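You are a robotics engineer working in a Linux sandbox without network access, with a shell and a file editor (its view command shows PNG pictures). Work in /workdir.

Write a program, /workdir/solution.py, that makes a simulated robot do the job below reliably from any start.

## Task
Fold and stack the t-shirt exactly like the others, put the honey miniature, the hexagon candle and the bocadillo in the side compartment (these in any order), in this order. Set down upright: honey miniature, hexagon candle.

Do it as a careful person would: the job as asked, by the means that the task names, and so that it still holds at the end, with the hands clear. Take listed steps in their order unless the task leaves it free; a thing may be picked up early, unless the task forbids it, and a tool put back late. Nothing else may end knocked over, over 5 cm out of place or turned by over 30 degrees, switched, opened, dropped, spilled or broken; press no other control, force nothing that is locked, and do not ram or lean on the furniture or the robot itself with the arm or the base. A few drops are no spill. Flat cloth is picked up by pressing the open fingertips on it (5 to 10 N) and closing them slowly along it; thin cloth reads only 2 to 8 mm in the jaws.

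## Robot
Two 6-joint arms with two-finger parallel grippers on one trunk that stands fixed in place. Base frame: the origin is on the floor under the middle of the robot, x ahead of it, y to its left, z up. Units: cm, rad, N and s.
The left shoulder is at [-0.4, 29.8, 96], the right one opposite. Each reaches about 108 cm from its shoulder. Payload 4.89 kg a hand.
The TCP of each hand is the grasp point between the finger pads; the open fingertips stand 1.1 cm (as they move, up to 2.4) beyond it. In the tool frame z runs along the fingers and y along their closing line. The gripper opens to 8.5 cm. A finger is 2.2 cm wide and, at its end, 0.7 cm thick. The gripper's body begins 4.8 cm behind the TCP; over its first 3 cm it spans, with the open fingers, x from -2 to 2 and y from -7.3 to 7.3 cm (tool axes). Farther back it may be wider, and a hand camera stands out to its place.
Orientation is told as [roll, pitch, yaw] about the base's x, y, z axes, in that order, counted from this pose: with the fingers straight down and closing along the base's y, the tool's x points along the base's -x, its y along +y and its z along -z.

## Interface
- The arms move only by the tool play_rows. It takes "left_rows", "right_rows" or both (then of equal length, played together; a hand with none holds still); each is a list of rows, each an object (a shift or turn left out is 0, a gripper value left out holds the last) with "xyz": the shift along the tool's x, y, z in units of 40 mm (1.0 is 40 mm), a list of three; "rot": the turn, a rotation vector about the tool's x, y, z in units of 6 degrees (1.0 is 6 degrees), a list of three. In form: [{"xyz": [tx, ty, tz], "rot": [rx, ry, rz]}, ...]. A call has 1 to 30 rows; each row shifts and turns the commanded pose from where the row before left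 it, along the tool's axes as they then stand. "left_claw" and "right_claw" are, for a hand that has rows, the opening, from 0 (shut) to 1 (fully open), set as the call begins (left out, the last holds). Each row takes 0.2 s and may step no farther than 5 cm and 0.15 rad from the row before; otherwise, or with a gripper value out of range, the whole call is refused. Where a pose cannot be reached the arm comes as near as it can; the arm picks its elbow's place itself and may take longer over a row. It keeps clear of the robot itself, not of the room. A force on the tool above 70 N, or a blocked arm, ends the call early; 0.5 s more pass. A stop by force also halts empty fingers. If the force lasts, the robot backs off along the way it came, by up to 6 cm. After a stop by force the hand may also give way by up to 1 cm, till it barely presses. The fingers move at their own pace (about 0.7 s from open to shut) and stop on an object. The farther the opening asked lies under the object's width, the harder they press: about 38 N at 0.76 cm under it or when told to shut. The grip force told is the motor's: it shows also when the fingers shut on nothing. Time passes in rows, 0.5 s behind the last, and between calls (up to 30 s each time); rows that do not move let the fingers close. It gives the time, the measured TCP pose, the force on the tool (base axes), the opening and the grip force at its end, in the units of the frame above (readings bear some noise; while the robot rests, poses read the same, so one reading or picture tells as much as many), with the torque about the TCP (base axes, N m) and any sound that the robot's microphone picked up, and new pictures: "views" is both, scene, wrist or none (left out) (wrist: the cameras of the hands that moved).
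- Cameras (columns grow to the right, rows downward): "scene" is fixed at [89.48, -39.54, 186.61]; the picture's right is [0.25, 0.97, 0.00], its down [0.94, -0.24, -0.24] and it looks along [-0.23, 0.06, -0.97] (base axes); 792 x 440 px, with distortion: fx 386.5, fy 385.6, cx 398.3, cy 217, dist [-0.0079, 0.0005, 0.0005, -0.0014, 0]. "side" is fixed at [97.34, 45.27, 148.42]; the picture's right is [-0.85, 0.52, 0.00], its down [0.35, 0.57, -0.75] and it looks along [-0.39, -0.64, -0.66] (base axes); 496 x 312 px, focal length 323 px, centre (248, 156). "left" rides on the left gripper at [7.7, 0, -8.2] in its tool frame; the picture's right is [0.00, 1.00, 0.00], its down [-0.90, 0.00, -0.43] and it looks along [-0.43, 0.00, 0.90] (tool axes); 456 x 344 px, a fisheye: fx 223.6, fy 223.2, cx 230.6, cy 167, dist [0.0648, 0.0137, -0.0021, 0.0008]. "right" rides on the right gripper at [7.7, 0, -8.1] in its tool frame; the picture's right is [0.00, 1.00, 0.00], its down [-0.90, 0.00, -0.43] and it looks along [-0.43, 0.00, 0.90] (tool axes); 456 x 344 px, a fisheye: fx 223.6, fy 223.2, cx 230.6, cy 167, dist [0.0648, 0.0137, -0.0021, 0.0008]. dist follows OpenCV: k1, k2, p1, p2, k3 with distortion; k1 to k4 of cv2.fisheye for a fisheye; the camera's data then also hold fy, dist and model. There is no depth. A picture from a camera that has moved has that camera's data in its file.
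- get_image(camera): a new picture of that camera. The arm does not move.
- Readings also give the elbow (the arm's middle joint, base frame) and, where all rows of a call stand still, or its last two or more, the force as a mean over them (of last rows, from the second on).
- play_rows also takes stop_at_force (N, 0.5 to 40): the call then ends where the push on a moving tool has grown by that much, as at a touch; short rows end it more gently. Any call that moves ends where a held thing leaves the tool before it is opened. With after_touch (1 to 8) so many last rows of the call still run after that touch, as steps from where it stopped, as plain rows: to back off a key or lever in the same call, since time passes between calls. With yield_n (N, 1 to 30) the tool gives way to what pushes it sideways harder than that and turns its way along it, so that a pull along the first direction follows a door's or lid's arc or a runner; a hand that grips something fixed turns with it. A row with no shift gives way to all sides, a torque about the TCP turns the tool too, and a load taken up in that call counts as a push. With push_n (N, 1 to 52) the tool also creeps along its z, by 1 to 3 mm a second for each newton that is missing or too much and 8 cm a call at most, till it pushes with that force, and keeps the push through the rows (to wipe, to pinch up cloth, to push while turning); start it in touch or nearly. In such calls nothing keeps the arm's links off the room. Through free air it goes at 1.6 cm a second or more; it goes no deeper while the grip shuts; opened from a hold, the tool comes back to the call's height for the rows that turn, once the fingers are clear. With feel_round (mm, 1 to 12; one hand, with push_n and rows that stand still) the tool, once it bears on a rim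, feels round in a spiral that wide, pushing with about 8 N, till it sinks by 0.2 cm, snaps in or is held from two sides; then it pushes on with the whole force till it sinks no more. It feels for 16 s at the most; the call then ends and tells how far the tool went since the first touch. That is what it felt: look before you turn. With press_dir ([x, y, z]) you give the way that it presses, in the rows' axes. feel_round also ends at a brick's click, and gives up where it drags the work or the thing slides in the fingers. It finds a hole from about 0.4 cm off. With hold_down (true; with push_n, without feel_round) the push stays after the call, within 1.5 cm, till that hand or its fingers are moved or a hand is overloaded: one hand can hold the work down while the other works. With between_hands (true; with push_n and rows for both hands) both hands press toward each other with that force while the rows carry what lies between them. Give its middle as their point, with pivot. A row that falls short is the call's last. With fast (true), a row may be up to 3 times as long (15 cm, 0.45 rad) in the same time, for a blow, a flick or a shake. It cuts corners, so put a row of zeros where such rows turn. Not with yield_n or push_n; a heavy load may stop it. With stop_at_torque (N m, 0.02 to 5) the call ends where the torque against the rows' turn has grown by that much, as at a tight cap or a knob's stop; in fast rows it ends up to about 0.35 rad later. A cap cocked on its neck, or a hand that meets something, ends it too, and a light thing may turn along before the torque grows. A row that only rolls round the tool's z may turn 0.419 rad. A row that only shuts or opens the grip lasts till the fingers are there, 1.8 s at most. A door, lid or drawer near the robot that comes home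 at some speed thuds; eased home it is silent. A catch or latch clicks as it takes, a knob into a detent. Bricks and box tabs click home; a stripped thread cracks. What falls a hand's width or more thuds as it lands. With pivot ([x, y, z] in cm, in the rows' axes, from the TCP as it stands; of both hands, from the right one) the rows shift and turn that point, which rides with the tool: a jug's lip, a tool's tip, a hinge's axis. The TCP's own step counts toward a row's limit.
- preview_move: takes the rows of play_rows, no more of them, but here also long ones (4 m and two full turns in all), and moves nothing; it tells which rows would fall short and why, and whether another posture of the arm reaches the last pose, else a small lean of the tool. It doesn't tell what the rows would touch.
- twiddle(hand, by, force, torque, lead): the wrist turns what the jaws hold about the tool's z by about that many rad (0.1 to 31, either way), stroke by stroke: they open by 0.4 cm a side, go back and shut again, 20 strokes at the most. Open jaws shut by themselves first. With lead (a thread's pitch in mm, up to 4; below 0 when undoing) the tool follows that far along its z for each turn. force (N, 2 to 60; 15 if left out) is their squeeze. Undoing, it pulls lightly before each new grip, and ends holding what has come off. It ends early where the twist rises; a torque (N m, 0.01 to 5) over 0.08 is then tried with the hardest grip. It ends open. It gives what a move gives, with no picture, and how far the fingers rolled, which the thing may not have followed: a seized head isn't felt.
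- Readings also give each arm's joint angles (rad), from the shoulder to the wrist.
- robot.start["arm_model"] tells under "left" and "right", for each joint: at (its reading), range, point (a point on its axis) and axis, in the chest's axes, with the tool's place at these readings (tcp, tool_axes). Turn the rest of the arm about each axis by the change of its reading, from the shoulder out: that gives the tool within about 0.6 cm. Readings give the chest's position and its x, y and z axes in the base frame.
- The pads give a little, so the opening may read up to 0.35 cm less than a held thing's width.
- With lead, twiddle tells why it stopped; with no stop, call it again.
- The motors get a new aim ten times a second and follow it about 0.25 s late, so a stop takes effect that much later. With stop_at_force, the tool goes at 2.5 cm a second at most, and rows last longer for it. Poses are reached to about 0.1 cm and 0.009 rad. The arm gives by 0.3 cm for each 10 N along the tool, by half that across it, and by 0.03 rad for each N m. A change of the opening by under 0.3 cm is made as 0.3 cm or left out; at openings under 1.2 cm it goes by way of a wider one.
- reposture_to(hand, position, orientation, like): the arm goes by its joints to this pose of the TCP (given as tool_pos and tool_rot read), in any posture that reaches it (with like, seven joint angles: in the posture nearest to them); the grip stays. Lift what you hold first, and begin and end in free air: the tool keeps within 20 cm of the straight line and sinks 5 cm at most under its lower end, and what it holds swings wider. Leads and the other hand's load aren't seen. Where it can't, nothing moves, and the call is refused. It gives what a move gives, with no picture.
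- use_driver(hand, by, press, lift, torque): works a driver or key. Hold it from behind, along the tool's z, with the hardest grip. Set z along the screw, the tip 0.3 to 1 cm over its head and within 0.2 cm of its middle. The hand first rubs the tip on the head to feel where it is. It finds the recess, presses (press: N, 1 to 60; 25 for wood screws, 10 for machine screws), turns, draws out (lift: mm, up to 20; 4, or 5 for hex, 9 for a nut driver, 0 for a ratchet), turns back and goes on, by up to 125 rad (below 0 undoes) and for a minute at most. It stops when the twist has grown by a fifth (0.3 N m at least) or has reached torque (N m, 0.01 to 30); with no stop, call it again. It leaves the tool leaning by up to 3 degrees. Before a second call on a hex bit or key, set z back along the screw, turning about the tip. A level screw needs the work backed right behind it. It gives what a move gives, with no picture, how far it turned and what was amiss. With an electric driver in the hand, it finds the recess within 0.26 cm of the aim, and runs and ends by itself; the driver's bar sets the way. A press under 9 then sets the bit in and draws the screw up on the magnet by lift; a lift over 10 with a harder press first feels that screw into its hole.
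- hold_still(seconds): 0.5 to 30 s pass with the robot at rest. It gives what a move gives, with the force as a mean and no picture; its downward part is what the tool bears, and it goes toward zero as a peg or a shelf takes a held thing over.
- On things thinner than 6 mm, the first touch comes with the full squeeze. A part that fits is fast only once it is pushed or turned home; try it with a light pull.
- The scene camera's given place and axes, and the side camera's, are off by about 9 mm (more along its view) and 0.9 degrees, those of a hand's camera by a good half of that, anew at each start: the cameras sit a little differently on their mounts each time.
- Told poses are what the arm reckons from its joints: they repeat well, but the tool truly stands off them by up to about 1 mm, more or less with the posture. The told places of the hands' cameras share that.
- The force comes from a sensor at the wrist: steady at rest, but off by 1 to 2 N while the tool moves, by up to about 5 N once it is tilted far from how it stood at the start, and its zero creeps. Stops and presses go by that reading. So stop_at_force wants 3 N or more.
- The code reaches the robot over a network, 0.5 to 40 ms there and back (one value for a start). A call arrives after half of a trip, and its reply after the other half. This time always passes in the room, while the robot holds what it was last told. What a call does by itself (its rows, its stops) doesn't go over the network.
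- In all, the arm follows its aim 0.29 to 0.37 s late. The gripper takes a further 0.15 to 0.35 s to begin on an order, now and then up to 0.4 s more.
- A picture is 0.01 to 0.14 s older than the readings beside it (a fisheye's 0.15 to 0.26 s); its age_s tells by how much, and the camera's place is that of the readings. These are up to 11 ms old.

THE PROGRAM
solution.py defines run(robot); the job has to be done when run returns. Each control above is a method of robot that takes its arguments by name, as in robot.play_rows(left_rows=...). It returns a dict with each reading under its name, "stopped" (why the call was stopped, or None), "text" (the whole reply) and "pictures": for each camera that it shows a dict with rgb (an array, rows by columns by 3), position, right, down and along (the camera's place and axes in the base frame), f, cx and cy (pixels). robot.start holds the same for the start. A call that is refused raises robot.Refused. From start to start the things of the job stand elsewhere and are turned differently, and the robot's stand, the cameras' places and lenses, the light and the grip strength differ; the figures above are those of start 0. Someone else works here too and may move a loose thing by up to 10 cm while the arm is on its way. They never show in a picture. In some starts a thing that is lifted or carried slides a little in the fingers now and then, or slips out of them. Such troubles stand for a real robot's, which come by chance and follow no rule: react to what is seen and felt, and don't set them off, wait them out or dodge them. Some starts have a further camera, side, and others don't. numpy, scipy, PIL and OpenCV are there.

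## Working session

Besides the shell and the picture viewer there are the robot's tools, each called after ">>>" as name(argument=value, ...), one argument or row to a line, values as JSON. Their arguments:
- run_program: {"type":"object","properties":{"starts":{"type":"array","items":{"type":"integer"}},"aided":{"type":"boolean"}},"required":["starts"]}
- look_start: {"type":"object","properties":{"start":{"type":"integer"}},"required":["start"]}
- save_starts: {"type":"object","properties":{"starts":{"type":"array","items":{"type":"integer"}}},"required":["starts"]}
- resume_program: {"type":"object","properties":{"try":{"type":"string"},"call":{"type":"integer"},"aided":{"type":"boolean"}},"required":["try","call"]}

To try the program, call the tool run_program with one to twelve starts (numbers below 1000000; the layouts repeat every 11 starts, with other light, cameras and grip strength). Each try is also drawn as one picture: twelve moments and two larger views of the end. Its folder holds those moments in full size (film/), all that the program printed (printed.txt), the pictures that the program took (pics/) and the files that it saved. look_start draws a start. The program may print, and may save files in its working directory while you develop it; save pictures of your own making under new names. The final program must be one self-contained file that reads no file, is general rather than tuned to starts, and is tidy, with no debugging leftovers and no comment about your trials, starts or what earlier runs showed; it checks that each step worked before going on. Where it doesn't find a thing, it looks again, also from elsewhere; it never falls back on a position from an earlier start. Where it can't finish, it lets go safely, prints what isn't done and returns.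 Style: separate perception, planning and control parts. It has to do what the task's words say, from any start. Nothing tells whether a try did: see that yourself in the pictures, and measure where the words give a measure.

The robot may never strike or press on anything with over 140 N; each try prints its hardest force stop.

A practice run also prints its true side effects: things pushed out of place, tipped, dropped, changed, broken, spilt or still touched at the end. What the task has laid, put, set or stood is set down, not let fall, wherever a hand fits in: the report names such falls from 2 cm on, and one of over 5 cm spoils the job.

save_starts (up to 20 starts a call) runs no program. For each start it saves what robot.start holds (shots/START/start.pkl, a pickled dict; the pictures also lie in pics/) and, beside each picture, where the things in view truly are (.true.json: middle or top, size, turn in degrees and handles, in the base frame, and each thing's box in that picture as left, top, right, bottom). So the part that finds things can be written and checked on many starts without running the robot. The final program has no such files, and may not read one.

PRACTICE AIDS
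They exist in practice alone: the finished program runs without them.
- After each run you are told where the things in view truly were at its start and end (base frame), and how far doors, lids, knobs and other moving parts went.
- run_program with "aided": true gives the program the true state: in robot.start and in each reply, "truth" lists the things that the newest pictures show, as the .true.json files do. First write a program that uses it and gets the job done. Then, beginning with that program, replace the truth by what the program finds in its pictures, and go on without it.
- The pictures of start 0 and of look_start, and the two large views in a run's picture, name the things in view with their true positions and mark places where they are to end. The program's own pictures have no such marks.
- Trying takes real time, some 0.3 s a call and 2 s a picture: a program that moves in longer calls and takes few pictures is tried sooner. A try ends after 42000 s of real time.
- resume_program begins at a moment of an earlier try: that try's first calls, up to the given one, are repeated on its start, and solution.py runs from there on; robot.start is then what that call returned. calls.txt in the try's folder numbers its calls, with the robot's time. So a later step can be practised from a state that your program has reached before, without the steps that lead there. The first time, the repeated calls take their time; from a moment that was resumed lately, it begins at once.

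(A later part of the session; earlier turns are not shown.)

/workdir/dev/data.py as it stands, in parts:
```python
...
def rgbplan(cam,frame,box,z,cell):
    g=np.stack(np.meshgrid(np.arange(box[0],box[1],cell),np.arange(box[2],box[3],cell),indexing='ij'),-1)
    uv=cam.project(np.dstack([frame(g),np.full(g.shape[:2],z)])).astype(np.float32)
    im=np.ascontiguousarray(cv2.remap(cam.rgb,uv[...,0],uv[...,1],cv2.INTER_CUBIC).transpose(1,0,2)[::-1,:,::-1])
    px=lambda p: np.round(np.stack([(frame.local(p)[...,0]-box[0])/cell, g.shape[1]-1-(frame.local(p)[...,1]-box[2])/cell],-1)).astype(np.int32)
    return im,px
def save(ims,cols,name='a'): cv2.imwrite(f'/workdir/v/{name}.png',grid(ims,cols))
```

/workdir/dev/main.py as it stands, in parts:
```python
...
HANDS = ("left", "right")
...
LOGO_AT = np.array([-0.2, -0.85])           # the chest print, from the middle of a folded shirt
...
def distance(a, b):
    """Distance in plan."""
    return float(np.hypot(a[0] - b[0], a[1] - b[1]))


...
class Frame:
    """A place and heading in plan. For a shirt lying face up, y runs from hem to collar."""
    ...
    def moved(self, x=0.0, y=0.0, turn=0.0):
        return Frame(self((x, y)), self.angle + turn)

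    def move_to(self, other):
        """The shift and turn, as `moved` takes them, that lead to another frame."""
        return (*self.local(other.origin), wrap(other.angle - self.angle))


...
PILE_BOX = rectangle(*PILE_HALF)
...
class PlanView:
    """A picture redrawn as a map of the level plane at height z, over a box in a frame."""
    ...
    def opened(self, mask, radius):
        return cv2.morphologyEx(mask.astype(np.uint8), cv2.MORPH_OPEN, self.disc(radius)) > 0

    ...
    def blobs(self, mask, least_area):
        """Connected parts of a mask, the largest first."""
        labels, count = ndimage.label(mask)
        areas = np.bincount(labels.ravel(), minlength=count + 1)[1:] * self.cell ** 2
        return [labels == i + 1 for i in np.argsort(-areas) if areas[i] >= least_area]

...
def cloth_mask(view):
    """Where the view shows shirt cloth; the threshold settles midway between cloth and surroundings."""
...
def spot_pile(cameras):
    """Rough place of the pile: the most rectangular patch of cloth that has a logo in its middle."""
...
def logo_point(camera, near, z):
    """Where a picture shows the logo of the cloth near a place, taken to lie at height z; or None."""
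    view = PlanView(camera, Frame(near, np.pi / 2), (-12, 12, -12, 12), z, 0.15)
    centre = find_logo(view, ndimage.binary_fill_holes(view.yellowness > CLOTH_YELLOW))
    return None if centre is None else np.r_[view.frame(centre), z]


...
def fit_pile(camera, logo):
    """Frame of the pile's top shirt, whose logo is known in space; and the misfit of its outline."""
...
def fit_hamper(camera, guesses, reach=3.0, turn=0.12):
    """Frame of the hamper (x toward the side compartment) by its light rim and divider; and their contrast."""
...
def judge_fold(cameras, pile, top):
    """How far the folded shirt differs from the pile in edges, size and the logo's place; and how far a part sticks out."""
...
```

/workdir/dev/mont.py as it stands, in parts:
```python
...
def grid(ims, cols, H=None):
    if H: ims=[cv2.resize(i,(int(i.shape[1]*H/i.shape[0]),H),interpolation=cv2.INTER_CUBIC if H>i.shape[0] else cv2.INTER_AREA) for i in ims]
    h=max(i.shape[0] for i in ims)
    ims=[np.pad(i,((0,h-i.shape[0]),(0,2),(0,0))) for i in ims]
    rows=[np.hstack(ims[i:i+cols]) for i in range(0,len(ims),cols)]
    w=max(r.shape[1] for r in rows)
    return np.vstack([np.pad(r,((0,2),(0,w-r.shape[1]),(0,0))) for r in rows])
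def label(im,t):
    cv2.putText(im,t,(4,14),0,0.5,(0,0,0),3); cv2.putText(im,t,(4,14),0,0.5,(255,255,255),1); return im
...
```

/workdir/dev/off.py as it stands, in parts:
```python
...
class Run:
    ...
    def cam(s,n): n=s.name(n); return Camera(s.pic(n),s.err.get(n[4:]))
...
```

>>> run_program(
  starts=[6600,6601,6602,6603,6604,6605,6606,6607,6608,6609,6610,6613],
)

```text
start 6600: the program ran to its end; ended at 334 s after 194 calls; force stops 0; side effects: none; picture: runs/031_start6600/film.png
truly, at the start (base frame, cm): yellow t-shirt middle [86.6, -64.5, 77.7], its own corners (two of the hem, then the upper outer ends) [[89.2, -62.2, 74.7], [85.8, -63.0, 74.6], [76.7, -61.2, 74.6], [94.3, -71.0, 75.0]], the middle of its top edge [84.5, -68.8, 74.7], 20% lying open; honey miniature middle [53.6, -21.0, 78.1], turned -67.0 degrees; side compartment top [58.3, 8.3, 75.1], turned 142.0 degrees; hexagon candle middle [56.5, -27.7, 77.8], turned -67.0 degrees; bocadillo middle [59.6, -34.9, 76.6], turned -67.0 degrees; gift board middle [56.7, -28.1, 74.9], turned -67.0 degrees; folded yellow t-shirt middle [72.1, -2.6, 78.2], turned 142.0 degrees; gift hamper middle [68.3, 0.4, 76.3], turned 142.0 degrees; folded yellow t-shirt middle [72.2, -3.3, 76.1], turned 141.0 degrees
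truly, at the end (base frame, cm): yellow t-shirt middle [72.2, -1.4, 80.4], its own corners (two of the hem, then the upper outer ends) [[69.6, -8.8, 79.4], [64.7, -7.1, 79.4], [69.4, -4.2, 79.8], [68.4, -0.1, 79.3]], the middle of its top edge [66.9, -11.1, 79.4], 29% lying open; honey miniature middle [62.8, 14.9, 77.9], turned 48.0 degrees; side compartment top [58.1, 8.4, 75.1], turned 142.0 degrees; hexagon candle middle [57.9, 8.2, 77.6], turned 51.0 degrees; bocadillo middle [52.7, 1.9, 76.4], turned 50.0 degrees
Done.

start 6601: the program ran to its end; ended at 330 s after 188 calls; force stops 0; side effects: none; picture: runs/031_start6601/film.png
truly, at the start (base frame, cm): yellow t-shirt middle [95.2, -68.1, 77.7], its own corners (two of the hem, then the upper outer ends) [[97.3, -65.3, 74.7], [94.1, -66.7, 74.6], [84.8, -66.6, 74.6], [103.9, -73.1, 75.0]], the middle of its top edge [93.8, -72.6, 74.7], 19% lying open; honey miniature middle [57.5, -40.2, 78.1], turned 137.0 degrees; side compartment top [54.6, 1.3, 75.1], turned 120.0 degrees; hexagon candle middle [52.1, -35.3, 77.8], turned 137.0 degrees; bocadillo middle [46.3, -29.9, 76.6], turned 137.0 degrees; folded yellow t-shirt middle [63.5, -13.9, 78.2], turned 121.0 degrees; gift hamper middle [61.1, -9.7, 76.3], turned 120.0 degrees; folded yellow t-shirt middle [63.2, -13.7, 76.1], turned 120.0 degrees; gift board middle [51.8, -34.9, 74.9], turned 137.0 degrees
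truly, at the end (base frame, cm): yellow t-shirt middle [64.9, -13.0, 80.6], its own corners (two of the hem, then the upper outer ends) [[59.0, -17.3, 79.9], [56.8, -16.3, 79.4], [62.3, -15.7, 80.1], [60.8, -10.4, 79.4]], the middle of its top edge [56.3, -19.1, 79.4], 28% lying open; honey miniature middle [47.4, -3.4, 77.9], turned 136.0 degrees; side compartment top [54.9, 1.3, 75.1], turned 121.0 degrees; hexagon candle middle [54.6, 1.0, 77.6], turned -148.0 degrees; bocadillo middle [61.3, 5.2, 76.4], turned -148.0 degrees
Done.

start 6602: the program ran to its end; ended at 339 s after 190 calls; force stops 0; side effects: none; picture: runs/031_start6602/film.png
truly, at the start (base frame, cm): yellow t-shirt middle [77.2, -4.7, 77.7], its own corners (two of the hem, then the upper outer ends) [[80.7, -4.3, 74.7], [77.5, -3.0, 74.6], [71.2, 3.8, 74.6], [79.7, -14.6, 75.0]], the middle of its top edge [73.0, -6.9, 74.7], 19% lying open; honey miniature middle [73.7, 45.1, 78.1], turned 86.0 degrees; side compartment top [97.6, 70.1, 75.1], turned 86.0 degrees; hexagon candle middle [74.2, 52.4, 77.8], turned 86.0 degrees; bocadillo middle [74.7, 60.3, 76.6], turned 86.0 degrees; gift board middle [74.2, 52.9, 74.9], turned 86.0 degrees
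truly, at the end (base frame, cm): yellow t-shirt middle [96.5, 53.6, 80.5], its own corners (two of the hem, then the upper outer ends) [[89.1, 53.5, 80.0], [88.7, 58.7, 80.0], [94.0, 52.2, 80.8], [92.6, 58.9, 79.3]], the middle of its top edge [85.8, 54.2, 79.7], 28% lying open; honey miniature middle [87.8, 70.5, 77.9], turned 16.0 degrees; side compartment top [96.7, 70.0, 75.1], turned 86.0 degrees; hexagon candle middle [105.5, 68.7, 77.6], turned -12.0 degrees; bocadillo middle [96.5, 70.0, 76.4], turned -4.0 degrees
Done.

start 6603: the program ran to its end; ended at 294 s after 178 calls; force stops 0; side effects: none; picture: runs/031_start6603/film.png
truly, at the start (base frame, cm): yellow t-shirt middle [82.4, -68.8, 77.7], its own corners (two of the hem, then the upper outer ends) [[85.0, -66.4, 74.7], [81.6, -67.3, 74.6], [72.4, -65.7, 74.6], [90.3, -75.2, 75.0]], the middle of its top edge [80.4, -73.1, 74.7], 19% lying open; honey miniature middle [43.4, -29.7, 78.1], turned -45.0 degrees; side compartment top [46.5, 2.8, 75.1], turned 146.0 degrees; hexagon candle middle [48.6, -34.9, 77.8], turned -45.0 degrees; bocadillo middle [54.2, -40.4, 76.6], turned -45.0 degrees; folded yellow t-shirt middle [61.0, -7.1, 78.2], turned 146.0 degrees; folded yellow t-shirt middle [61.2, -7.8, 76.1], turned 145.0 degrees; gift hamper middle [57.0, -4.4, 76.3], turned 146.0 degrees; gift board middle [49.0, -35.2, 74.9], turned -45.0 degrees
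truly, at the end (base frame, cm): yellow t-shirt middle [61.4, -6.7, 80.5], its own corners (two of the hem, then the upper outer ends) [[58.2, -13.5, 79.7], [53.9, -12.6, 79.4], [59.5, -9.1, 79.8], [55.6, -7.5, 79.3]], the middle of its top edge [55.9, -16.1, 79.4], 28% lying open; honey miniature middle [51.1, 9.5, 77.9], turned 40.0 degrees; side compartment top [46.5, 2.8, 75.1], turned 145.0 degrees; hexagon candle middle [46.4, 2.6, 77.6], turned 56.0 degrees; bocadillo middle [41.7, -4.1, 76.4], turned 56.0 degrees
Done.

start 6604: the program ran to its end; ended at 279 s after 166 calls; force stops 0; side effects: none; picture: runs/031_start6604/film.png
truly, at the start (base frame, cm): yellow t-shirt middle [90.0, -82.6, 77.7], its own corners (two of the hem, then the upper outer ends) [[92.7, -80.4, 74.7], [89.2, -81.1, 74.6], [80.2, -78.8, 74.6], [97.3, -89.6, 75.0]], the middle of its top edge [87.6, -86.8, 74.7], 19% lying open; honey miniature middle [51.3, -40.7, 78.1], turned 156.0 degrees; side compartment top [44.4, -5.0, 75.1], turned 142.0 degrees; hexagon candle middle [44.6, -37.7, 77.8], turned 156.0 degrees; bocadillo middle [37.4, -34.5, 76.6], turned 156.0 degrees; folded yellow t-shirt middle [58.4, -15.7, 78.2], turned 143.0 degrees; gift hamper middle [54.5, -12.8, 76.3], turned 142.0 degrees; folded yellow t-shirt middle [58.5, -16.5, 76.1], turned 142.0 degrees; gift board middle [44.2, -37.5, 74.9], turned 156.0 degrees
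truly, at the end (base frame, cm): yellow t-shirt middle [58.8, -15.2, 80.4], its own corners (two of the hem, then the upper outer ends) [[55.0, -20.9, 79.7], [48.9, -22.4, 79.5], [57.9, -17.2, 80.6], [53.6, -14.3, 79.3]], the middle of its top edge [52.9, -24.5, 79.7], 28% lying open; honey miniature middle [39.2, -11.7, 77.9], turned 163.0 degrees; side compartment top [44.4, -5.0, 75.1], turned 142.0 degrees; hexagon candle middle [44.2, -5.2, 77.6], turned -128.0 degrees; bocadillo middle [49.2, 1.4, 76.4], turned -128.0 degrees
Done.

start 6605: the program ran to its end; ended at 281 s after 171 calls; force stops 0; side effects: none; picture: runs/031_start6605/film.png
truly, at the start (base frame, cm): yellow t-shirt middle [91.8, -69.5, 77.7], its own corners (two of the hem, then the upper outer ends) [[94.5, -67.2, 74.7], [91.0, -67.9, 74.6], [82.0, -65.8, 74.6], [99.3, -76.2, 75.0]], the middle of its top edge [89.6, -73.7, 74.7], 19% lying open; honey miniature middle [49.8, -36.1, 78.1], turned 140.0 degrees; side compartment top [47.2, -3.6, 75.1], turned 150.0 degrees; hexagon candle middle [44.2, -31.5, 77.8], turned 140.0 degrees; bocadillo middle [38.1, -26.4, 76.6], turned 140.0 degrees; folded yellow t-shirt middle [62.5, -12.3, 78.2], turned 150.0 degrees; gift hamper middle [58.3, -10.0, 76.3], turned 150.0 degrees; folded yellow t-shirt middle [62.6, -12.9, 76.1], turned 150.0 degrees; gift board middle [43.8, -31.2, 74.9], turned 140.0 degrees
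truly, at the end (base frame, cm): yellow t-shirt middle [62.9, -11.7, 80.5], its own corners (two of the hem, then the upper outer ends) [[60.0, -19.5, 79.5], [56.4, -18.1, 79.4], [60.9, -13.9, 79.8], [57.8, -12.0, 79.3]], the middle of its top edge [58.2, -21.9, 79.4], 28% lying open; honey miniature middle [42.7, -10.8, 77.9], turned 140.0 degrees; side compartment top [47.2, -3.6, 75.1], turned 150.0 degrees; hexagon candle middle [47.0, -3.5, 77.6], turned -120.0 degrees; bocadillo middle [50.9, 3.4, 76.4], turned -120.0 degrees
Done.

start 6606: the program ran to its end; ended at 289 s after 172 calls; force stops 0; side effects: none; picture: runs/031_start6606/film.png
truly, at the start (base frame, cm): yellow t-shirt middle [95.2, -59.1, 77.7], its own corners (two of the hem, then the upper outer ends) [[98.2, -57.3, 74.7], [94.7, -57.5, 74.6], [86.1, -54.0, 74.6], [101.6, -67.0, 75.0]], the middle of its top edge [92.4, -62.9, 74.7], 19% lying open; honey miniature middle [54.6, -25.8, 78.1], turned 144.0 degrees; side compartment top [54.7, 8.9, 75.1], turned 125.0 degrees; hexagon candle middle [48.7, -21.5, 77.8], turned 144.0 degrees; bocadillo middle [42.4, -16.8, 76.6], turned 144.0 degrees; folded yellow t-shirt middle [64.8, -5.5, 78.2], turned 125.0 degrees; gift hamper middle [62.0, -1.6, 76.3], turned 125.0 degrees; folded yellow t-shirt middle [64.2, -5.2, 76.1], turned 124.0 degrees; gift board middle [48.3, -21.2, 74.9], turned 144.0 degrees
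truly, at the end (base frame, cm): yellow t-shirt middle [65.5, -5.2, 80.5], its own corners (two of the hem, then the upper outer ends) [[60.1, -12.2, 79.6], [57.6, -8.2, 79.9], [62.2, -6.7, 79.7], [61.1, -2.6, 79.3]], the middle of its top edge [57.5, -12.1, 79.6], 28% lying open; honey miniature middle [47.9, 4.0, 77.9], turned 151.0 degrees; side compartment top [54.7, 8.9, 75.1], turned 125.0 degrees; hexagon candle middle [54.7, 8.7, 77.6], turned -145.0 degrees; bocadillo middle [61.4, 13.4, 76.4], turned -146.0 degrees
Done.

start 6607: the program ran to its end; ended at 362 s after 214 calls; force stops 0; side effects: none; picture: runs/031_start6607/film.png
truly, at the start (base frame, cm): yellow t-shirt middle [91.1, -76.5, 77.7], its own corners (two of the hem, then the upper outer ends) [[93.5, -74.0, 74.7], [90.2, -75.1, 74.6], [81.0, -74.0, 74.6], [99.3, -82.4, 75.0]], the middle of its top edge [89.4, -81.0, 74.7], 19% lying open; honey miniature middle [43.2, -30.6, 78.1], turned -46.0 degrees; side compartment top [60.2, -2.5, 75.1], turned 113.0 degrees; hexagon candle middle [48.3, -35.8, 77.8], turned -46.0 degrees; bocadillo middle [53.8, -41.4, 76.6], turned -46.0 degrees; gift hamper middle [65.2, -14.4, 76.3], turned 113.0 degrees; folded yellow t-shirt middle [67.1, -18.8, 78.2], turned 113.0 degrees; folded yellow t-shirt middle [67.1, -19.0, 76.1], turned 112.0 degrees; gift board middle [48.6, -36.2, 74.9], turned -46.0 degrees
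truly, at the end (base frame, cm): yellow t-shirt middle [68.1, -17.7, 80.5], its own corners (two of the hem, then the upper outer ends) [[61.9, -22.2, 79.7], [58.2, -17.6, 79.9], [65.5, -18.3, 79.7], [62.2, -15.2, 79.3]], the middle of its top edge [57.8, -22.5, 79.4], 29% lying open; honey miniature middle [67.6, 1.4, 77.9], turned 26.0 degrees; side compartment top [60.2, -2.4, 75.1], turned 114.0 degrees; hexagon candle middle [52.4, -5.9, 77.6], turned -37.0 degrees; bocadillo middle [62.0, -0.8, 76.4], turned 22.0 degrees
Setback with a gift: stopped in row 5 (right hand): the held thing left the tool; the commanded pose is now the measured one
Done.

start 6608: the program ran to its end; ended at 284 s after 171 calls; force stops 0; side effects: none; picture: runs/031_start6608/film.png
truly, at the start (base frame, cm): yellow t-shirt middle [88.8, -81.0, 77.7], its own corners (two of the hem, then the upper outer ends) [[89.8, -77.6, 74.7], [87.3, -80.1, 74.6], [78.6, -83.4, 74.6], [98.8, -82.4, 75.0]], the middle of its top edge [89.3, -85.7, 74.7], 19% lying open; honey miniature middle [38.6, -35.9, 78.1], turned 117.0 degrees; side compartment top [56.9, -7.0, 75.1], turned 124.0 degrees; hexagon candle middle [35.3, -29.4, 77.8], turned 117.0 degrees; bocadillo middle [31.7, -22.3, 76.6], turned 117.0 degrees; gift board middle [35.1, -28.9, 74.9], turned 117.0 degrees; gift hamper middle [64.0, -17.7, 76.3], turned 124.0 degrees; folded yellow t-shirt middle [66.7, -21.7, 78.2], turned 124.0 degrees; folded yellow t-shirt middle [66.1, -21.4, 76.1], turned 123.0 degrees
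truly, at the end (base frame, cm): yellow t-shirt middle [67.0, -21.2, 80.5], its own corners (two of the hem, then the upper outer ends) [[60.6, -25.7, 79.7], [57.5, -23.7, 79.4], [65.7, -21.9, 79.7], [61.6, -19.8, 79.3]], the middle of its top edge [58.4, -28.2, 79.4], 28% lying open; honey miniature middle [49.6, -11.6, 77.9], turned 143.0 degrees; side compartment top [56.9, -7.1, 75.1], turned 124.0 degrees; hexagon candle middle [56.6, -7.1, 77.6], turned -147.0 degrees; bocadillo middle [63.6, -2.5, 76.4], turned 34.0 degrees
Done.

start 6609: the program ran to its end; ended at 337 s after 193 calls; force stops 0; side effects: none; picture: runs/031_start6609/film.png
truly, at the start (base frame, cm): yellow t-shirt middle [86.4, -62.8, 77.7], its own corners (two of the hem, then the upper outer ends) [[89.0, -60.5, 74.7], [85.6, -61.2, 74.6], [76.5, -59.2, 74.6], [93.9, -69.5, 75.0]], the middle of its top edge [84.2, -67.0, 74.7], 20% lying open; honey miniature middle [59.5, -38.9, 78.1], turned 135.0 degrees; side compartment top [52.8, -1.6, 75.1], turned 141.0 degrees; hexagon candle middle [54.3, -33.8, 77.8], turned 135.0 degrees; bocadillo middle [48.7, -28.2, 76.6], turned 135.0 degrees; gift board middle [54.0, -33.4, 74.9], turned 135.0 degrees; gift hamper middle [62.7, -9.7, 76.3], turned 141.0 degrees; folded yellow t-shirt middle [66.5, -12.7, 78.2], turned 141.0 degrees; folded yellow t-shirt middle [66.5, -13.4, 76.1], turned 140.0 degrees
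truly, at the end (base frame, cm): yellow t-shirt middle [67.0, -11.2, 80.6], its own corners (two of the hem, then the upper outer ends) [[62.9, -18.0, 79.7], [60.0, -17.1, 79.4], [66.2, -14.3, 80.9], [61.5, -11.4, 79.3]], the middle of its top edge [61.4, -20.5, 79.4], 27% lying open; honey miniature middle [47.2, -8.6, 77.9], turned 129.0 degrees; side compartment top [52.9, -1.3, 75.1], turned 142.0 degrees; hexagon candle middle [52.7, -1.7, 77.6], turned -127.0 degrees; bocadillo middle [57.7, 4.4, 76.4], turned -127.0 degrees
Done.

start 6610: the program ran to its end; ended at 342 s after 189 calls; force stops 0; side effects: none; picture: runs/031_start6610/film.png
truly, at the start (base frame, cm): yellow t-shirt middle [96.4, -67.8, 77.7], its own corners (two of the hem, then the upper outer ends) [[99.4, -66.0, 74.7], [95.9, -66.2, 74.6], [87.3, -62.8, 74.6], [102.9, -75.6, 75.0]], the middle of its top edge [93.6, -71.6, 74.7], 20% lying open; honey miniature middle [45.2, -28.2, 78.1], turned -14.0 degrees; side compartment top [66.3, 3.9, 75.1], turned 129.0 degrees; hexagon candle middle [52.3, -29.9, 77.8], turned -14.0 degrees; bocadillo middle [60.0, -31.8, 76.6], turned -14.0 degrees; gift board middle [52.8, -30.1, 74.9], turned -14.0 degrees; gift hamper middle [74.3, -6.1, 76.3], turned 129.0 degrees; folded yellow t-shirt middle [77.4, -9.9, 78.2], turned 129.0 degrees
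truly, at the end (base frame, cm): yellow t-shirt middle [78.0, -9.2, 80.6], its own corners (two of the hem, then the upper outer ends) [[72.7, -14.4, 80.3], [68.4, -11.4, 79.9], [76.1, -12.4, 81.2], [74.2, -7.7, 79.3]], the middle of its top edge [70.2, -17.4, 79.4], 28% lying open; honey miniature middle [72.8, 9.1, 77.9], turned 65.0 degrees; side compartment top [66.2, 4.2, 75.1], turned 128.0 degrees; hexagon candle middle [66.3, 4.2, 77.6], turned 38.0 degrees; bocadillo middle [59.7, -0.8, 76.4], turned 38.0 degrees
Done.

start 6613: the program ran to its end; ended at 330 s after 190 calls; force stops 0; side effects: none; picture: runs/031_start6613/film.png
truly, at the start (base frame, cm): yellow t-shirt middle [77.2, -4.7, 77.7], its own corners (two of the hem, then the upper outer ends) [[80.7, -4.3, 74.7], [77.5, -3.0, 74.6], [71.2, 3.8, 74.6], [79.7, -14.6, 75.0]], the middle of its top edge [73.0, -6.9, 74.7], 19% lying open; honey miniature middle [73.7, 45.1, 78.1], turned 86.0 degrees; side compartment top [97.6, 70.1, 75.1], turned 86.0 degrees; hexagon candle middle [74.2, 52.4, 77.8], turned 86.0 degrees; bocadillo middle [74.7, 60.3, 76.6], turned 86.0 degrees; gift board middle [74.2, 52.9, 74.9], turned 86.0 degrees
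truly, at the end (base frame, cm): yellow t-shirt middle [97.2, 53.4, 80.5], its own corners (two of the hem, then the upper outer ends) [[90.7, 54.0, 79.7], [88.3, 57.5, 79.4], [94.0, 53.9, 79.7], [95.4, 58.1, 79.3]], the middle of its top edge [86.0, 53.2, 79.4], 28% lying open; honey miniature middle [88.1, 70.2, 77.9], turned 16.0 degrees; side compartment top [97.0, 69.8, 75.1], turned 86.0 degrees; hexagon candle middle [105.4, 68.6, 77.6], turned -10.0 degrees; bocadillo middle [96.5, 70.0, 76.4], turned -2.0 degrees
Done.
```

```bash
cd /workdir/dev; cat folds.py; python folds.py 031 6600 6601 6602 6603 6604 6605 6606 6607 6608 6609 6610 6613
```

```text
"""final folds of a self-contained run: python folds.py run starts..."""
from off import *
import sys
ims=[]
for s in sys.argv[2:]:
    r=Run(sys.argv[1],s); found=[]
    for n in r.names[::-1]:
        c=r.cam(n)
        if n[4:] in HANDS and 116<c.position[2]<128:
            h,k=fit_hamper(c,[r.hamper],3,.1)
            if k>.045: found.append((n,c,h)); break
    if not found: print(s,'none'); continue
    n,c,h=found[0]; pile=h.moved(*r.hamper.local(r.pile.origin),wrap(r.pile.angle-r.hamper.angle)); top=r.logo[2]+.5
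    view=PlanView(c,pile,(-16,16,-17,17),top+1.5,.1); b=view.blobs(view.opened(cloth_mask(view),.3),200)[0]; g=view.grid[b]
    lg=logo_point(c,pile(LOGO_AT),top+2.5)
    print(s,n,'x',np.array([g[:,0].min(),g[:,0].max()]),'y',np.array([g[:,1].min(),g[:,1].max()]),'size',np.ptp(g,axis=0),'logo',None if lg is None else pile.local(lg)-LOGO_AT)
    im,px=rgbplan(c,pile,(-15,15,-16,16),top+1.5,.095); cv2.polylines(im,[px(pile(PILE_BOX))],True,(255,0,0)); ims.append(label(im,str(s)))
save(ims,4)
6600 228_left x [-9.3 11.8] y [-10.9  11.5] size [21.1 22.4] logo [0.3  1.57]
6601 221_left x [-9.5 10.7] y [-11.4  10.8] size [20.2 22.2] logo [-0.31  1.26]
6602 222_left x [-8.1 11.6] y [-12.   11.2] size [19.7 23.2] logo [0.4  0.64]
6603 204_right x [-9.1 10. ] y [-11.4  12.1] size [19.1 23.5] logo [-0.17  1.43]
6604 194_right x [-10.2   9.4] y [-11.3  11.6] size [19.6 22.9] logo [-0.64  0.89]
6605 199_right x [-9.9 10.2] y [-11.3  11.6] size [20.1 22.9] logo [-0.49  1.21]
6606 201_right x [-9.8  9.6] y [-11.7  11.3] size [19.4 23. ] logo [-0.49  0.96]
6607 248_left x [-9.4 10.8] y [-11.7  11.9] size [20.2 23.6] logo [-0.41  1.24]
6608 200_right x [-9.6  9.8] y [-10.9  12.1] size [19.4 23. ] logo [-0.74  1.16]
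6609 228_left x [-9.  10.9] y [-11.2  11.6] size [19.9 22.8] logo [-0.77  1.36]
6610 222_left x [-9.5 10.5] y [-11.5  11.5] size [20. 23.] logo [-0.8  1.5]
6613 223_left x [-8.7 11.4] y [-12.1  11.7] size [20.1 23.8] logo [0.7  1.02]
```

View /workdir/v/a.png

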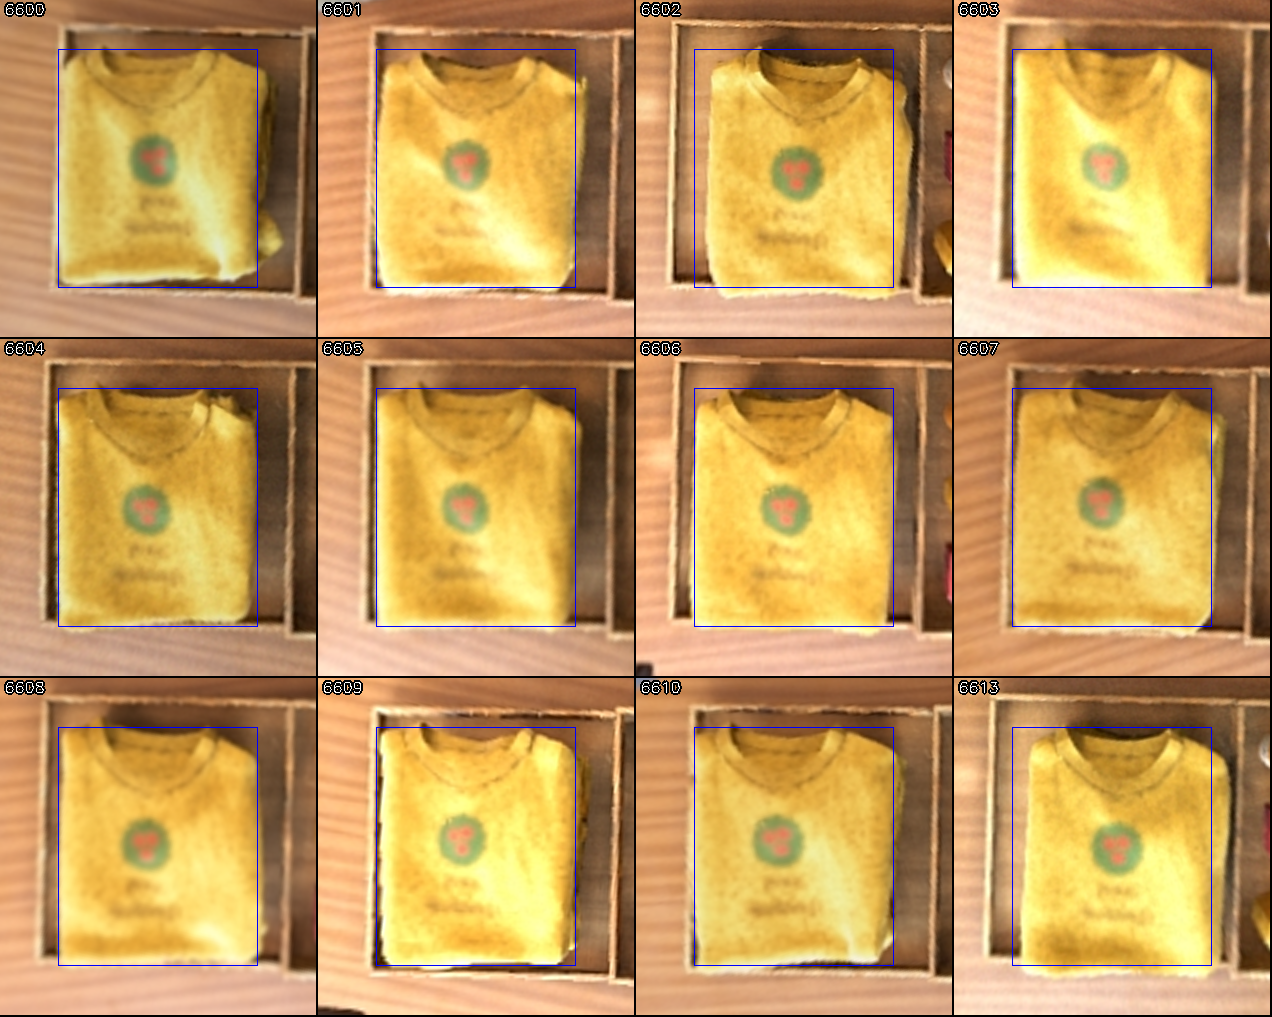

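```bash
cd /workdir/dev; cat off.py; python - <<'EOF'
from off import *
for s in ('6600','6602','6613'):
    r=Run('031',s)
    print(s,[(n,np.round(r.cam(n).position).astype(int).tolist()) for n in r.names[28:] if n[4:] in HANDS])
EOF
```

```text
"""offline view of a self-contained run from its pics folder"""
from data import *
from main import *
import json
from PIL import Image
class Run:
    def __init__(s, run, start):
        s.dir=f'/workdir/runs/{run}_start{start}'; s.names=sorted(os.path.basename(f)[:-4] for f in glob.glob(s.dir+'/pics/*.png')); s.err={}
        cache=s.dir+'/off.pkl'
        if os.path.exists(cache): s.err,s.logo,s.pile,s.hamper=pickle.load(open(cache,'rb')); return
        rough=spot_pile([s.cam(n) for n in s.names if 0<int(n[:3])<6]); logo,spread=np.r_[rough,TABLE_Z+4.2],(5,5,.25)
        rest=[n for n in s.names if int(n[:3])>=6]
        for k in (0,8):
            hand=rest[k][4:]; s.err[hand],logo=calibrate([s.pic(n) for n in rest[k:k+8]],logo,spread); spread=.1
        s.logo=logo; c=s.cam(rest[7]); s.pile,_=fit_pile(c,logo); s.hamper,_=fit_hamper(c,[s.pile.moved(4.7),s.pile.moved(-4.7,0,np.pi)])
        pickle.dump((s.err,s.logo,s.pile,s.hamper),open(cache,'wb'))
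    def name(s,n): return n if isinstance(n,str) else next(m for m in s.names if int(m[:3])==n)
    def pic(s,n):
        n=s.name(n); p=json.load(open(f'{s.dir}/pics/{n}.json')); p['rgb']=np.array(Image.open(f'{s.dir}/pics/{n}.png').convert('RGB')); return p
    def cam(s,n): n=s.name(n); return Camera(s.pic(n),s.err.get(n[4:]))
    def img(s,n,w=320):
        im=s.pic(n)['rgb'][...,::-1]; return label(cv2.resize(im,(w,int(w*344/456)),interpolation=cv2.INTER_AREA),s.name(n))
6600 [('057_right', [36, -44, 139]), ('058_left', [36, 44, 138]), ('061_right', [66, -60, 119]), ('064_right', [92, -64, 111]), ('084_left', [49, 16, 122]), ('086_left', [39, -10, 104]), ('089_left', [45, 2, 104]), ('091_left', [56, 10, 104]), ('093_left', [68, 13, 104]), ('107_right', [69, -34, 123]), ('129_right', [57, -9, 123]), ('155_right', [57, -3, 115]), ('157_right', [72, 14, 115]), ('159_right', [61, -8, 115]), ('161_right', [67, 17, 115]), ('165_right', [50, -3, 123]), ('167_right', [45, -31, 117]), ('169_right', [51, -21, 117]), ('172_right', [55, -37, 117]), ('174_right', [51, -23, 104]), ('184_right', [50, -4, 123]), ('186_right', [57, 20, 104]), ('189_right', [53, -29, 104]), ('199_right', [50, -4, 123]), ('201_right', [51, 14, 104]), ('203_right', [56, -35, 104]), ('213_right', [50, -4, 123]), ('216_right', [46, 8, 104]), ('228_left', [55, 9, 122])]
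6602 [('057_right', [36, -44, 139]), ('058_left', [37, 43, 138]), ('061_right', [62, -12, 119]), ('064_right', [82, 4, 111]), ('085_left', [60, 23, 122]), ('088_left', [39, -10, 104]), ('090_left', [45, 1, 104]), ('092_left', [55, 9, 104]), ('094_left', [68, 13, 104]), ('107_right', [71, -22, 123]), ('128_right', [66, -1, 123]), ('153_right', [69, 7, 114]), ('155_right', [81, 22, 117]), ('158_left', [61, 23, 122]), ('161_left', [63, 51, 116]), ('163_left', [70, 60, 116]), ('165_left', [73, 44, 116]), ('167_left', [71, 45, 103]), ('177_left', [61, 23, 122]), ('180_left', [64, 30, 103]), ('182_left', [71, 52, 103]), ('192_left', [61, 23, 122]), ('194_left', [80, 32, 103]), ('196_left', [72, 59, 103]), ('207_left', [61, 23, 122]), ('209_left', [72, 31, 103]), ('222_left', [80, 54, 121])]
6613 [('057_right', [36, -43, 139]), ('058_left', [36, 43, 138]), ('061_right', [62, -12, 119]), ('064_right', [84, 2, 111]), ('085_left', [60, 22, 122]), ('088_left', [39, -11, 104]), ('090_left', [45, 1, 104]), ('092_left', [55, 9, 104]), ('094_left', [68, 12, 104]), ('107_right', [69, -22, 123]), ('128_right', [67, -1, 122]), ('154_right', [69, 7, 113]), ('156_right', [82, 22, 117]), ('159_left', [61, 23, 122]), ('162_left', [63, 50, 116]), ('164_left', [70, 59, 116]), ('166_left', [72, 43, 116]), ('168_left', [71, 44, 103]), ('178_left', [61, 23, 122]), ('181_left', [63, 29, 103]), ('183_left', [71, 51, 103]), ('193_left', [61, 23, 122]), ('195_left', [80, 32, 103]), ('197_left', [72, 59, 103]), ('208_left', [62, 23, 122]), ('210_left', [72, 31, 103]), ('223_left', [80, 54, 121])]
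```

```bash
cd /workdir/dev; python - <<'EOF'
from off import *
ims=[]
def pile_in(r,n,near):
    c=r.cam(n); h,k=fit_hamper(c,[near],25,.9)
    p0=h.moved(*r.hamper.move_to(r.pile)); lg=logo_point(c,p0(LOGO_AT),r.logo[2]); p,m=fit_pile(c,lg)
    print(n,'hamper',h.origin,np.degrees(h.angle),k,'pile in hamper',np.array(h.move_to(p)),'start',np.array(r.hamper.move_to(r.pile)),m)
    return h,p
r=Run('031','6600'); h,p=pile_in(r,84,r.hamper); top=r.logo[2]+.5
for a in ((155,157),(159,161)): print(a,judge_fold([r.cam(n) for n in a],p,top))
for n,z in ((155,1),(157,1),(159,1),(161,1)):
    im,px=rgbplan(r.cam(n),p,(-15,15,-16,16),top+z,.095); cv2.polylines(im,[px(p(PILE_BOX))],True,(255,0,0)); ims.append(label(im,f'6600 {n}'))
for s,a,b in (('6602',85,222),('6613',85,223)):
    r=Run('031',s); top=r.logo[2]+.5
    h,p=pile_in(r,a,Frame((78,22),r.hamper.angle)); 
    im,px=rgbplan(r.cam(a),p,(-15,15,-16,16),top,.095); cv2.polylines(im,[px(p(PILE_BOX))],True,(255,0,0)); ims.append(label(im,f'{s} before'))
    c=r.cam(b); h2,_=fit_hamper(c,[r.hamper],3,.1); p2=h2.moved(*h.move_to(p))
    view=PlanView(c,p2,(-16,16,-17,17),top+1.5,.1); g=view.grid[view.blobs(view.opened(cloth_mask(view),.3),200)[0]]; print(s,g.min(0),g.max(0))
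    im,px=rgbplan(c,p2,(-15,15,-16,16),top+1.5,.095); cv2.polylines(im,[px(p2(PILE_BOX))],True,(255,0,0)); ims.append(label(im,f'{s} end'))
save(ims,4)
EOF
```

```text
bash:  3801 Killed                     python - <<'EOF'
from off import *
ims=[]
def pile_in(r,n,near):
    c=r.cam(n); h,k=fit_hamper(c,[near],25,.9)
    p0=h.moved(*r.hamper.move_to(r.pile)); lg=logo_point(c,p0(LOGO_AT),r.logo[2]); p,m=fit_pile(c,lg)
    print(n,'hamper',h.origin,np.degrees(h.angle),k,'pile in hamper',np.array(h.move_to(p)),'start',np.array(r.hamper.move_to(r.pile)),m)
    return h,p
r=Run('031','6600'); h,p=pile_in(r,84,r.hamper); top=r.logo[2]+.5
for a in ((155,157),(159,161)): print(a,judge_fold([r.cam(n) for n in a],p,top))
for n,z in ((155,1),(157,1),(159,1),(161,1)):
    im,px=rgbplan(r.cam(n),p,(-15,15,-16,16),top+z,.095); cv2.polylines(im,[px(p(PILE_BOX))],True,(255,0,0)); ims.append(label(im,f'6600 {n}'))
for s,a,b in (('6602',85,222),('6613',85,223)):
    r=Run('031',s); top=r.logo[2]+.5
    h,p=pile_in(r,a,Frame((78,22),r.hamper.angle)); 
    im,px=rgbplan(r.cam(a),p,(-15,15,-16,16),top,.095); cv2.polylines(im,[px(p(PILE_BOX))],True,(255,0,0)); ims.append(label(im,f'{s} before'))
    c=r.cam(b); h2,_=fit_hamper(c,[r.hamper],3,.1); p2=h2.moved(*h.move_to(p))
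    view=PlanView(c,p2,(-16,16,-17,17),top+1.5,.1); g=view.grid[view.blobs(view.opened(cloth_mask(view),.3),200)[0]]; print(s,g.min(0),g.max(0))
    im,px=rgbplan(c,p2,(-15,15,-16,16),top+1.5,.095); cv2.polylines(im,[px(p2(PILE_BOX))],True,(255,0,0)); ims.append(label(im,f'{s} end'))
save(ims,4)
EOF
```

View /workdir/v/a.png

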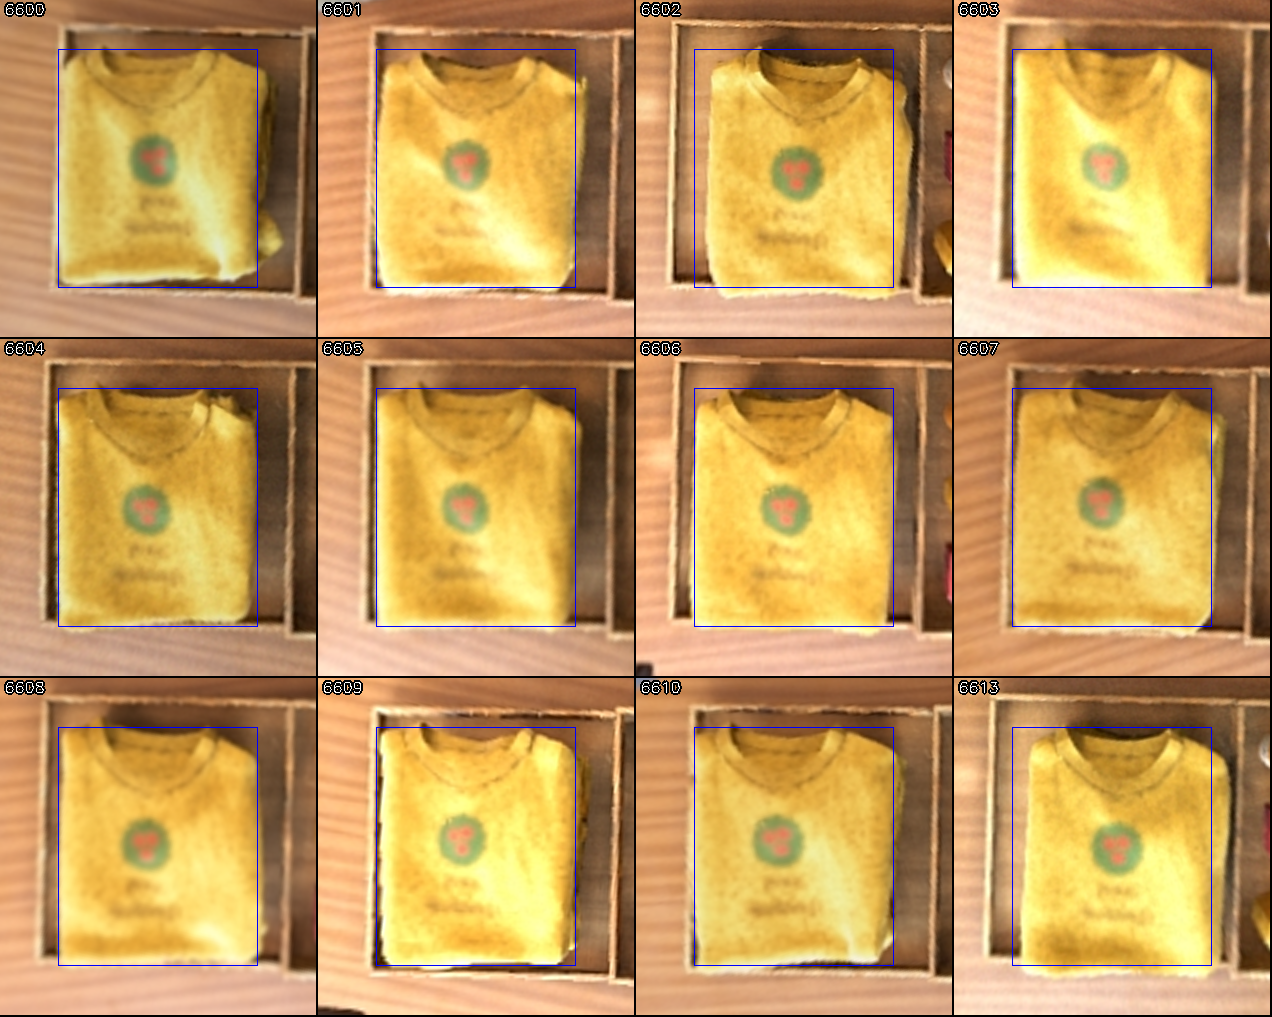

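```bash
cd /workdir/dev; rm -f ../v/a.png; cat > t90.py <<'EOF'
from off import *
import resource
ims=[]
def pile_in(r,n):
    c=r.cam(n); rough=spot_pile([c]); lg=logo_point(c,rough,r.logo[2]); p,m=fit_pile(c,lg)
    h,k=fit_hamper(c,[p.moved(4.7),p.moved(-4.7,0,np.pi)])
    print(n,'hamper',h.origin,round(np.degrees(h.angle)),round(k,3),'pile in hamper',np.array(h.move_to(p)),'start',np.array(r.hamper.move_to(r.pile)),round(m,2))
    return h,p
r=Run('031','6600'); h,p=pile_in(r,84); top=r.logo[2]+.5
h2,_=fit_hamper(r.cam(165),[h],3,.1); print('hamper later',np.array(h.move_to(h2)))
for a in ((155,157),(159,161)): print(a,judge_fold([r.cam(n) for n in a],p,top))
for n,z in ((155,1),(157,1),(159,1),(161,1)):
    im,px=rgbplan(r.cam(n),p,(-15,15,-16,16),top+z,.095); cv2.polylines(im,[px(p(PILE_BOX))],True,(255,0,0)); ims.append(label(im,f'6600 {n}'))
for s,a,b in (('6602',85,222),('6613',85,223)):
    r=Run('031',s); top=r.logo[2]+.5
    h,p=pile_in(r,a)
    im,px=rgbplan(r.cam(a),p,(-15,15,-16,16),top,.095); cv2.polylines(im,[px(p(PILE_BOX))],True,(255,0,0)); ims.append(label(im,f'{s} before'))
    c=r.cam(b); h2,_=fit_hamper(c,[r.hamper],3,.1); p2=h2.moved(*h.move_to(p))
    view=PlanView(c,p2,(-16,16,-17,17),top+1.5,.1); g=view.grid[view.blobs(view.opened(cloth_mask(view),.3),200)[0]]; print(s,g.min(0),g.max(0))
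    im,px=rgbplan(c,p2,(-15,15,-16,16),top+1.5,.095); cv2.polylines(im,[px(p2(PILE_BOX))],True,(255,0,0)); ims.append(label(im,f'{s} end'))
save(ims,4); print('peak MB',resource.getrusage(resource.RUSAGE_SELF).ru_maxrss/1e3)
EOF
python t90.py; free -m | head -2
```

```text
84 hamper [62.61  7.77] 225 0.068 pile in hamper [-5.1  -0.07  0.03] start [-4.94 -0.53  0.03] 0.33
hamper later [-0.1   0.35  0.  ]
(155, 157) [1.3  1.85 1.11 1.5 ]
(159, 161) [1.3  1.85 1.14 1.49]
85 hamper [76.11 17.84] 187 0.068 pile in hamper [-3.31 -2.04  0.1 ] start [-4.95 -0.02  0.03] 0.2
6602 [ -9.9 -10.4] [10.3 13.6]
85 hamper [76.88 18.11] 190 0.066 pile in hamper [-3.33 -1.97  0.09] start [-4.9  -0.15  0.03] 0.21
6613 [-10.7 -10.4] [10.3 13.8]
peak MB 140.32
               total        used        free      shared  buff/cache   available
Mem:            3984         356        3546          13         300        3627
```

View /workdir/v/a.png

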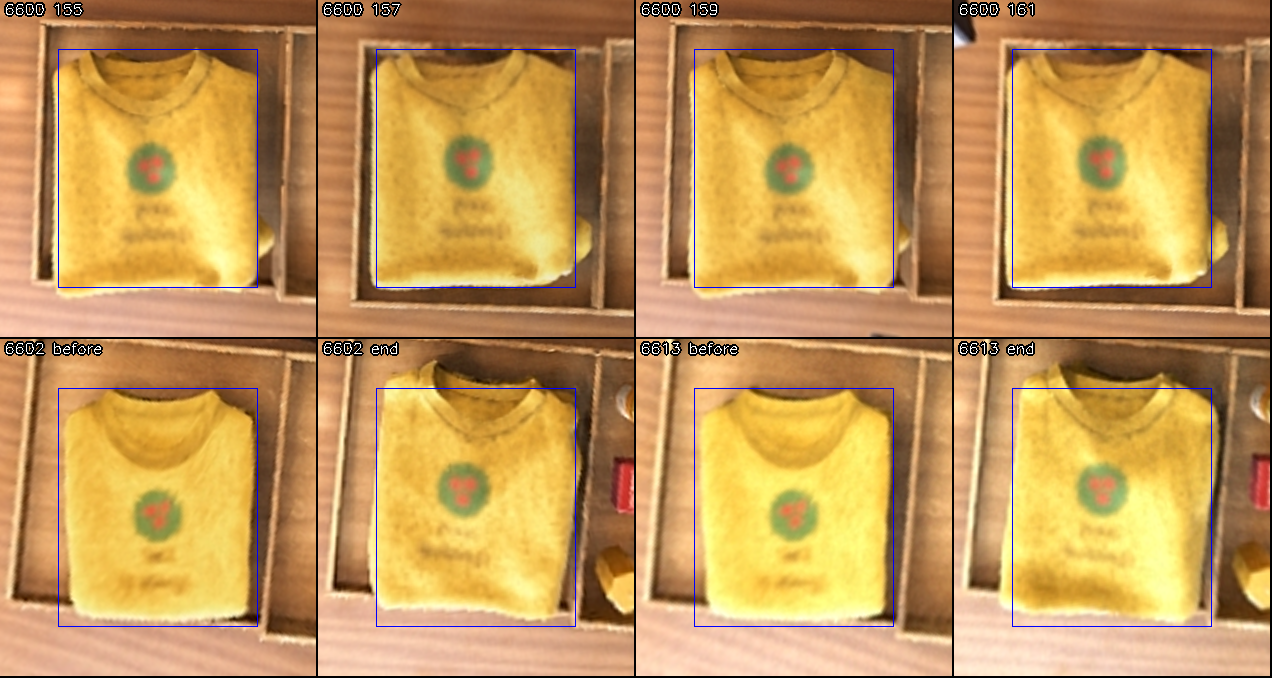

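```bash
cd /workdir/dev; cat > t91.py <<'EOF'
from off import *
import sys
for s in sys.argv[2:]:
    r=Run(sys.argv[1],s); top=r.logo[2]+.5; p=r.pile; h=r.hamper
    cams=[(n,r.cam(n)) for n in r.names[28:] if n[4:] in HANDS]
    first=next(i for i,(n,c) in enumerate(cams) if n[4:]=='left' and c.position[2]<125)
    n,c=cams[first]
    if c.position[2]>116:
        lg=logo_point(c,spot_pile([c]),r.logo[2]); p,m=fit_pile(c,lg)
    pairs=[(a,b) for a,b in zip(cams,cams[1:]) if a[0][4:]==b[0][4:]=='right' and 112<a[1].position[2]<118 and 112<b[1].position[2]<119 and int(a[0][:3])>130 and int(b[0][:3])-int(a[0][:3])==2 and distance(a[1].position,b[1].position)>17]
    a,b=pairs[0]
    print(s,a[0],b[0],judge_fold([a[1],b[1]],p,top))
EOF
python t91.py 031 6600 6601 6602 6603 6604 6605 6606 6607 6608 6609 6610 6613; grep -h judge_fold ../runs/02[26]*/log.txt | sed 's/.*judge_fold//; s/cpu.*//' | tr '\n' ' '; cat t85.py | head -30
```

```text
6600 155_right 157_right [1.3  1.85 1.11 1.5 ]
6601 152_right 154_right [0.7  0.15 1.17 0.91]
6602 153_right 155_right [0.2  0.15 1.29 1.15]
6603 145_right 147_right [0.05 0.15 1.48 0.64]
6604 139_right 141_right [0.2  0.1  1.   0.64]
6605 140_right 142_right [0.55 0.6  1.29 0.5 ]
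6606 142_right 144_right [0.3  0.6  1.18 0.91]
 (1.1 1.3)   (0.9 2.31)   (0.95 2.28)   (0.55 1.82)   (0.7 1.49)   (1.15 1.68)   (1.3 1.18)   (0.95 1.51)   (0.5 1.2)   (0.35 0.898)   (2.9 1.06)   (2.3 1.14)   (2.5 1.11)   (2.9 1.08)   (0.9 1.58)   (0.95 1.15)   [1.3  1.35 1.18 0.91]   [0.7  0.65 0.96 0.89]   [0.45 0.4  1.11 0.89]   [0.7  0.15 1.41 1.14]   [0.05 0.35 1.3  0.65]   [1.2  0.4  2.13 1.41]   [0.8  1.1  0.94 0.65]   [0.7  1.15 1.51 0.87]   [0.3  0.85 1.12 0.66]   [0.3  0.6  1.5  0.93]   [0.55 0.6  1.1  0.89]   [0.8  0.6  1.38 0.64]   [0.3  0.35 1.59 0.9 ]   [0.3  0.6  1.55 0.65]   [1.2  1.4  1.16 1.1 ]   [0.3  0.35 1.21 0.64]   [0.3  0.85 1.17 0.66]   [0.45 0.4  1.19 0.9 ]   [0.45 0.35 1.07 0.63]   [1.2  1.15 1.62 1.37]   [1.05 0.9  1.66 1.14]   [1.05 1.15 1.82 1.39]  from main import *; from data import *
import sys
run=sys.argv[1]
for s in sys.argv[2:]:
    last=None
    for f in sorted(glob.glob(f'/workdir/runs/{run}_start{s}/[0-9]*.pkl')):
        d=pickle.load(open(f,'rb'))
        if 'pile' not in d or not d['truth']: continue
        P=Frame(*d['pile']); o=''
        for t in d['truth']:
            if t['name'].startswith('folded') or t['name']=='gift hamper': o+=f" {t['name'][:6]} {P.local(t['centre']).round(1)} z{t['centre'][2]} a{np.degrees(wrap(np.radians(t['yaw'])-P.angle+np.pi/2,np.pi)):.0f}"
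        if o and o!=last: print(s,os.path.basename(f)[:20],o); last=oTraceback (most recent call last):
  File "/workdir/dev/t91.py", line 11, in <module>
    a,b=pairs[0]
        ~~~~~^^^
IndexError: list index out of range
```

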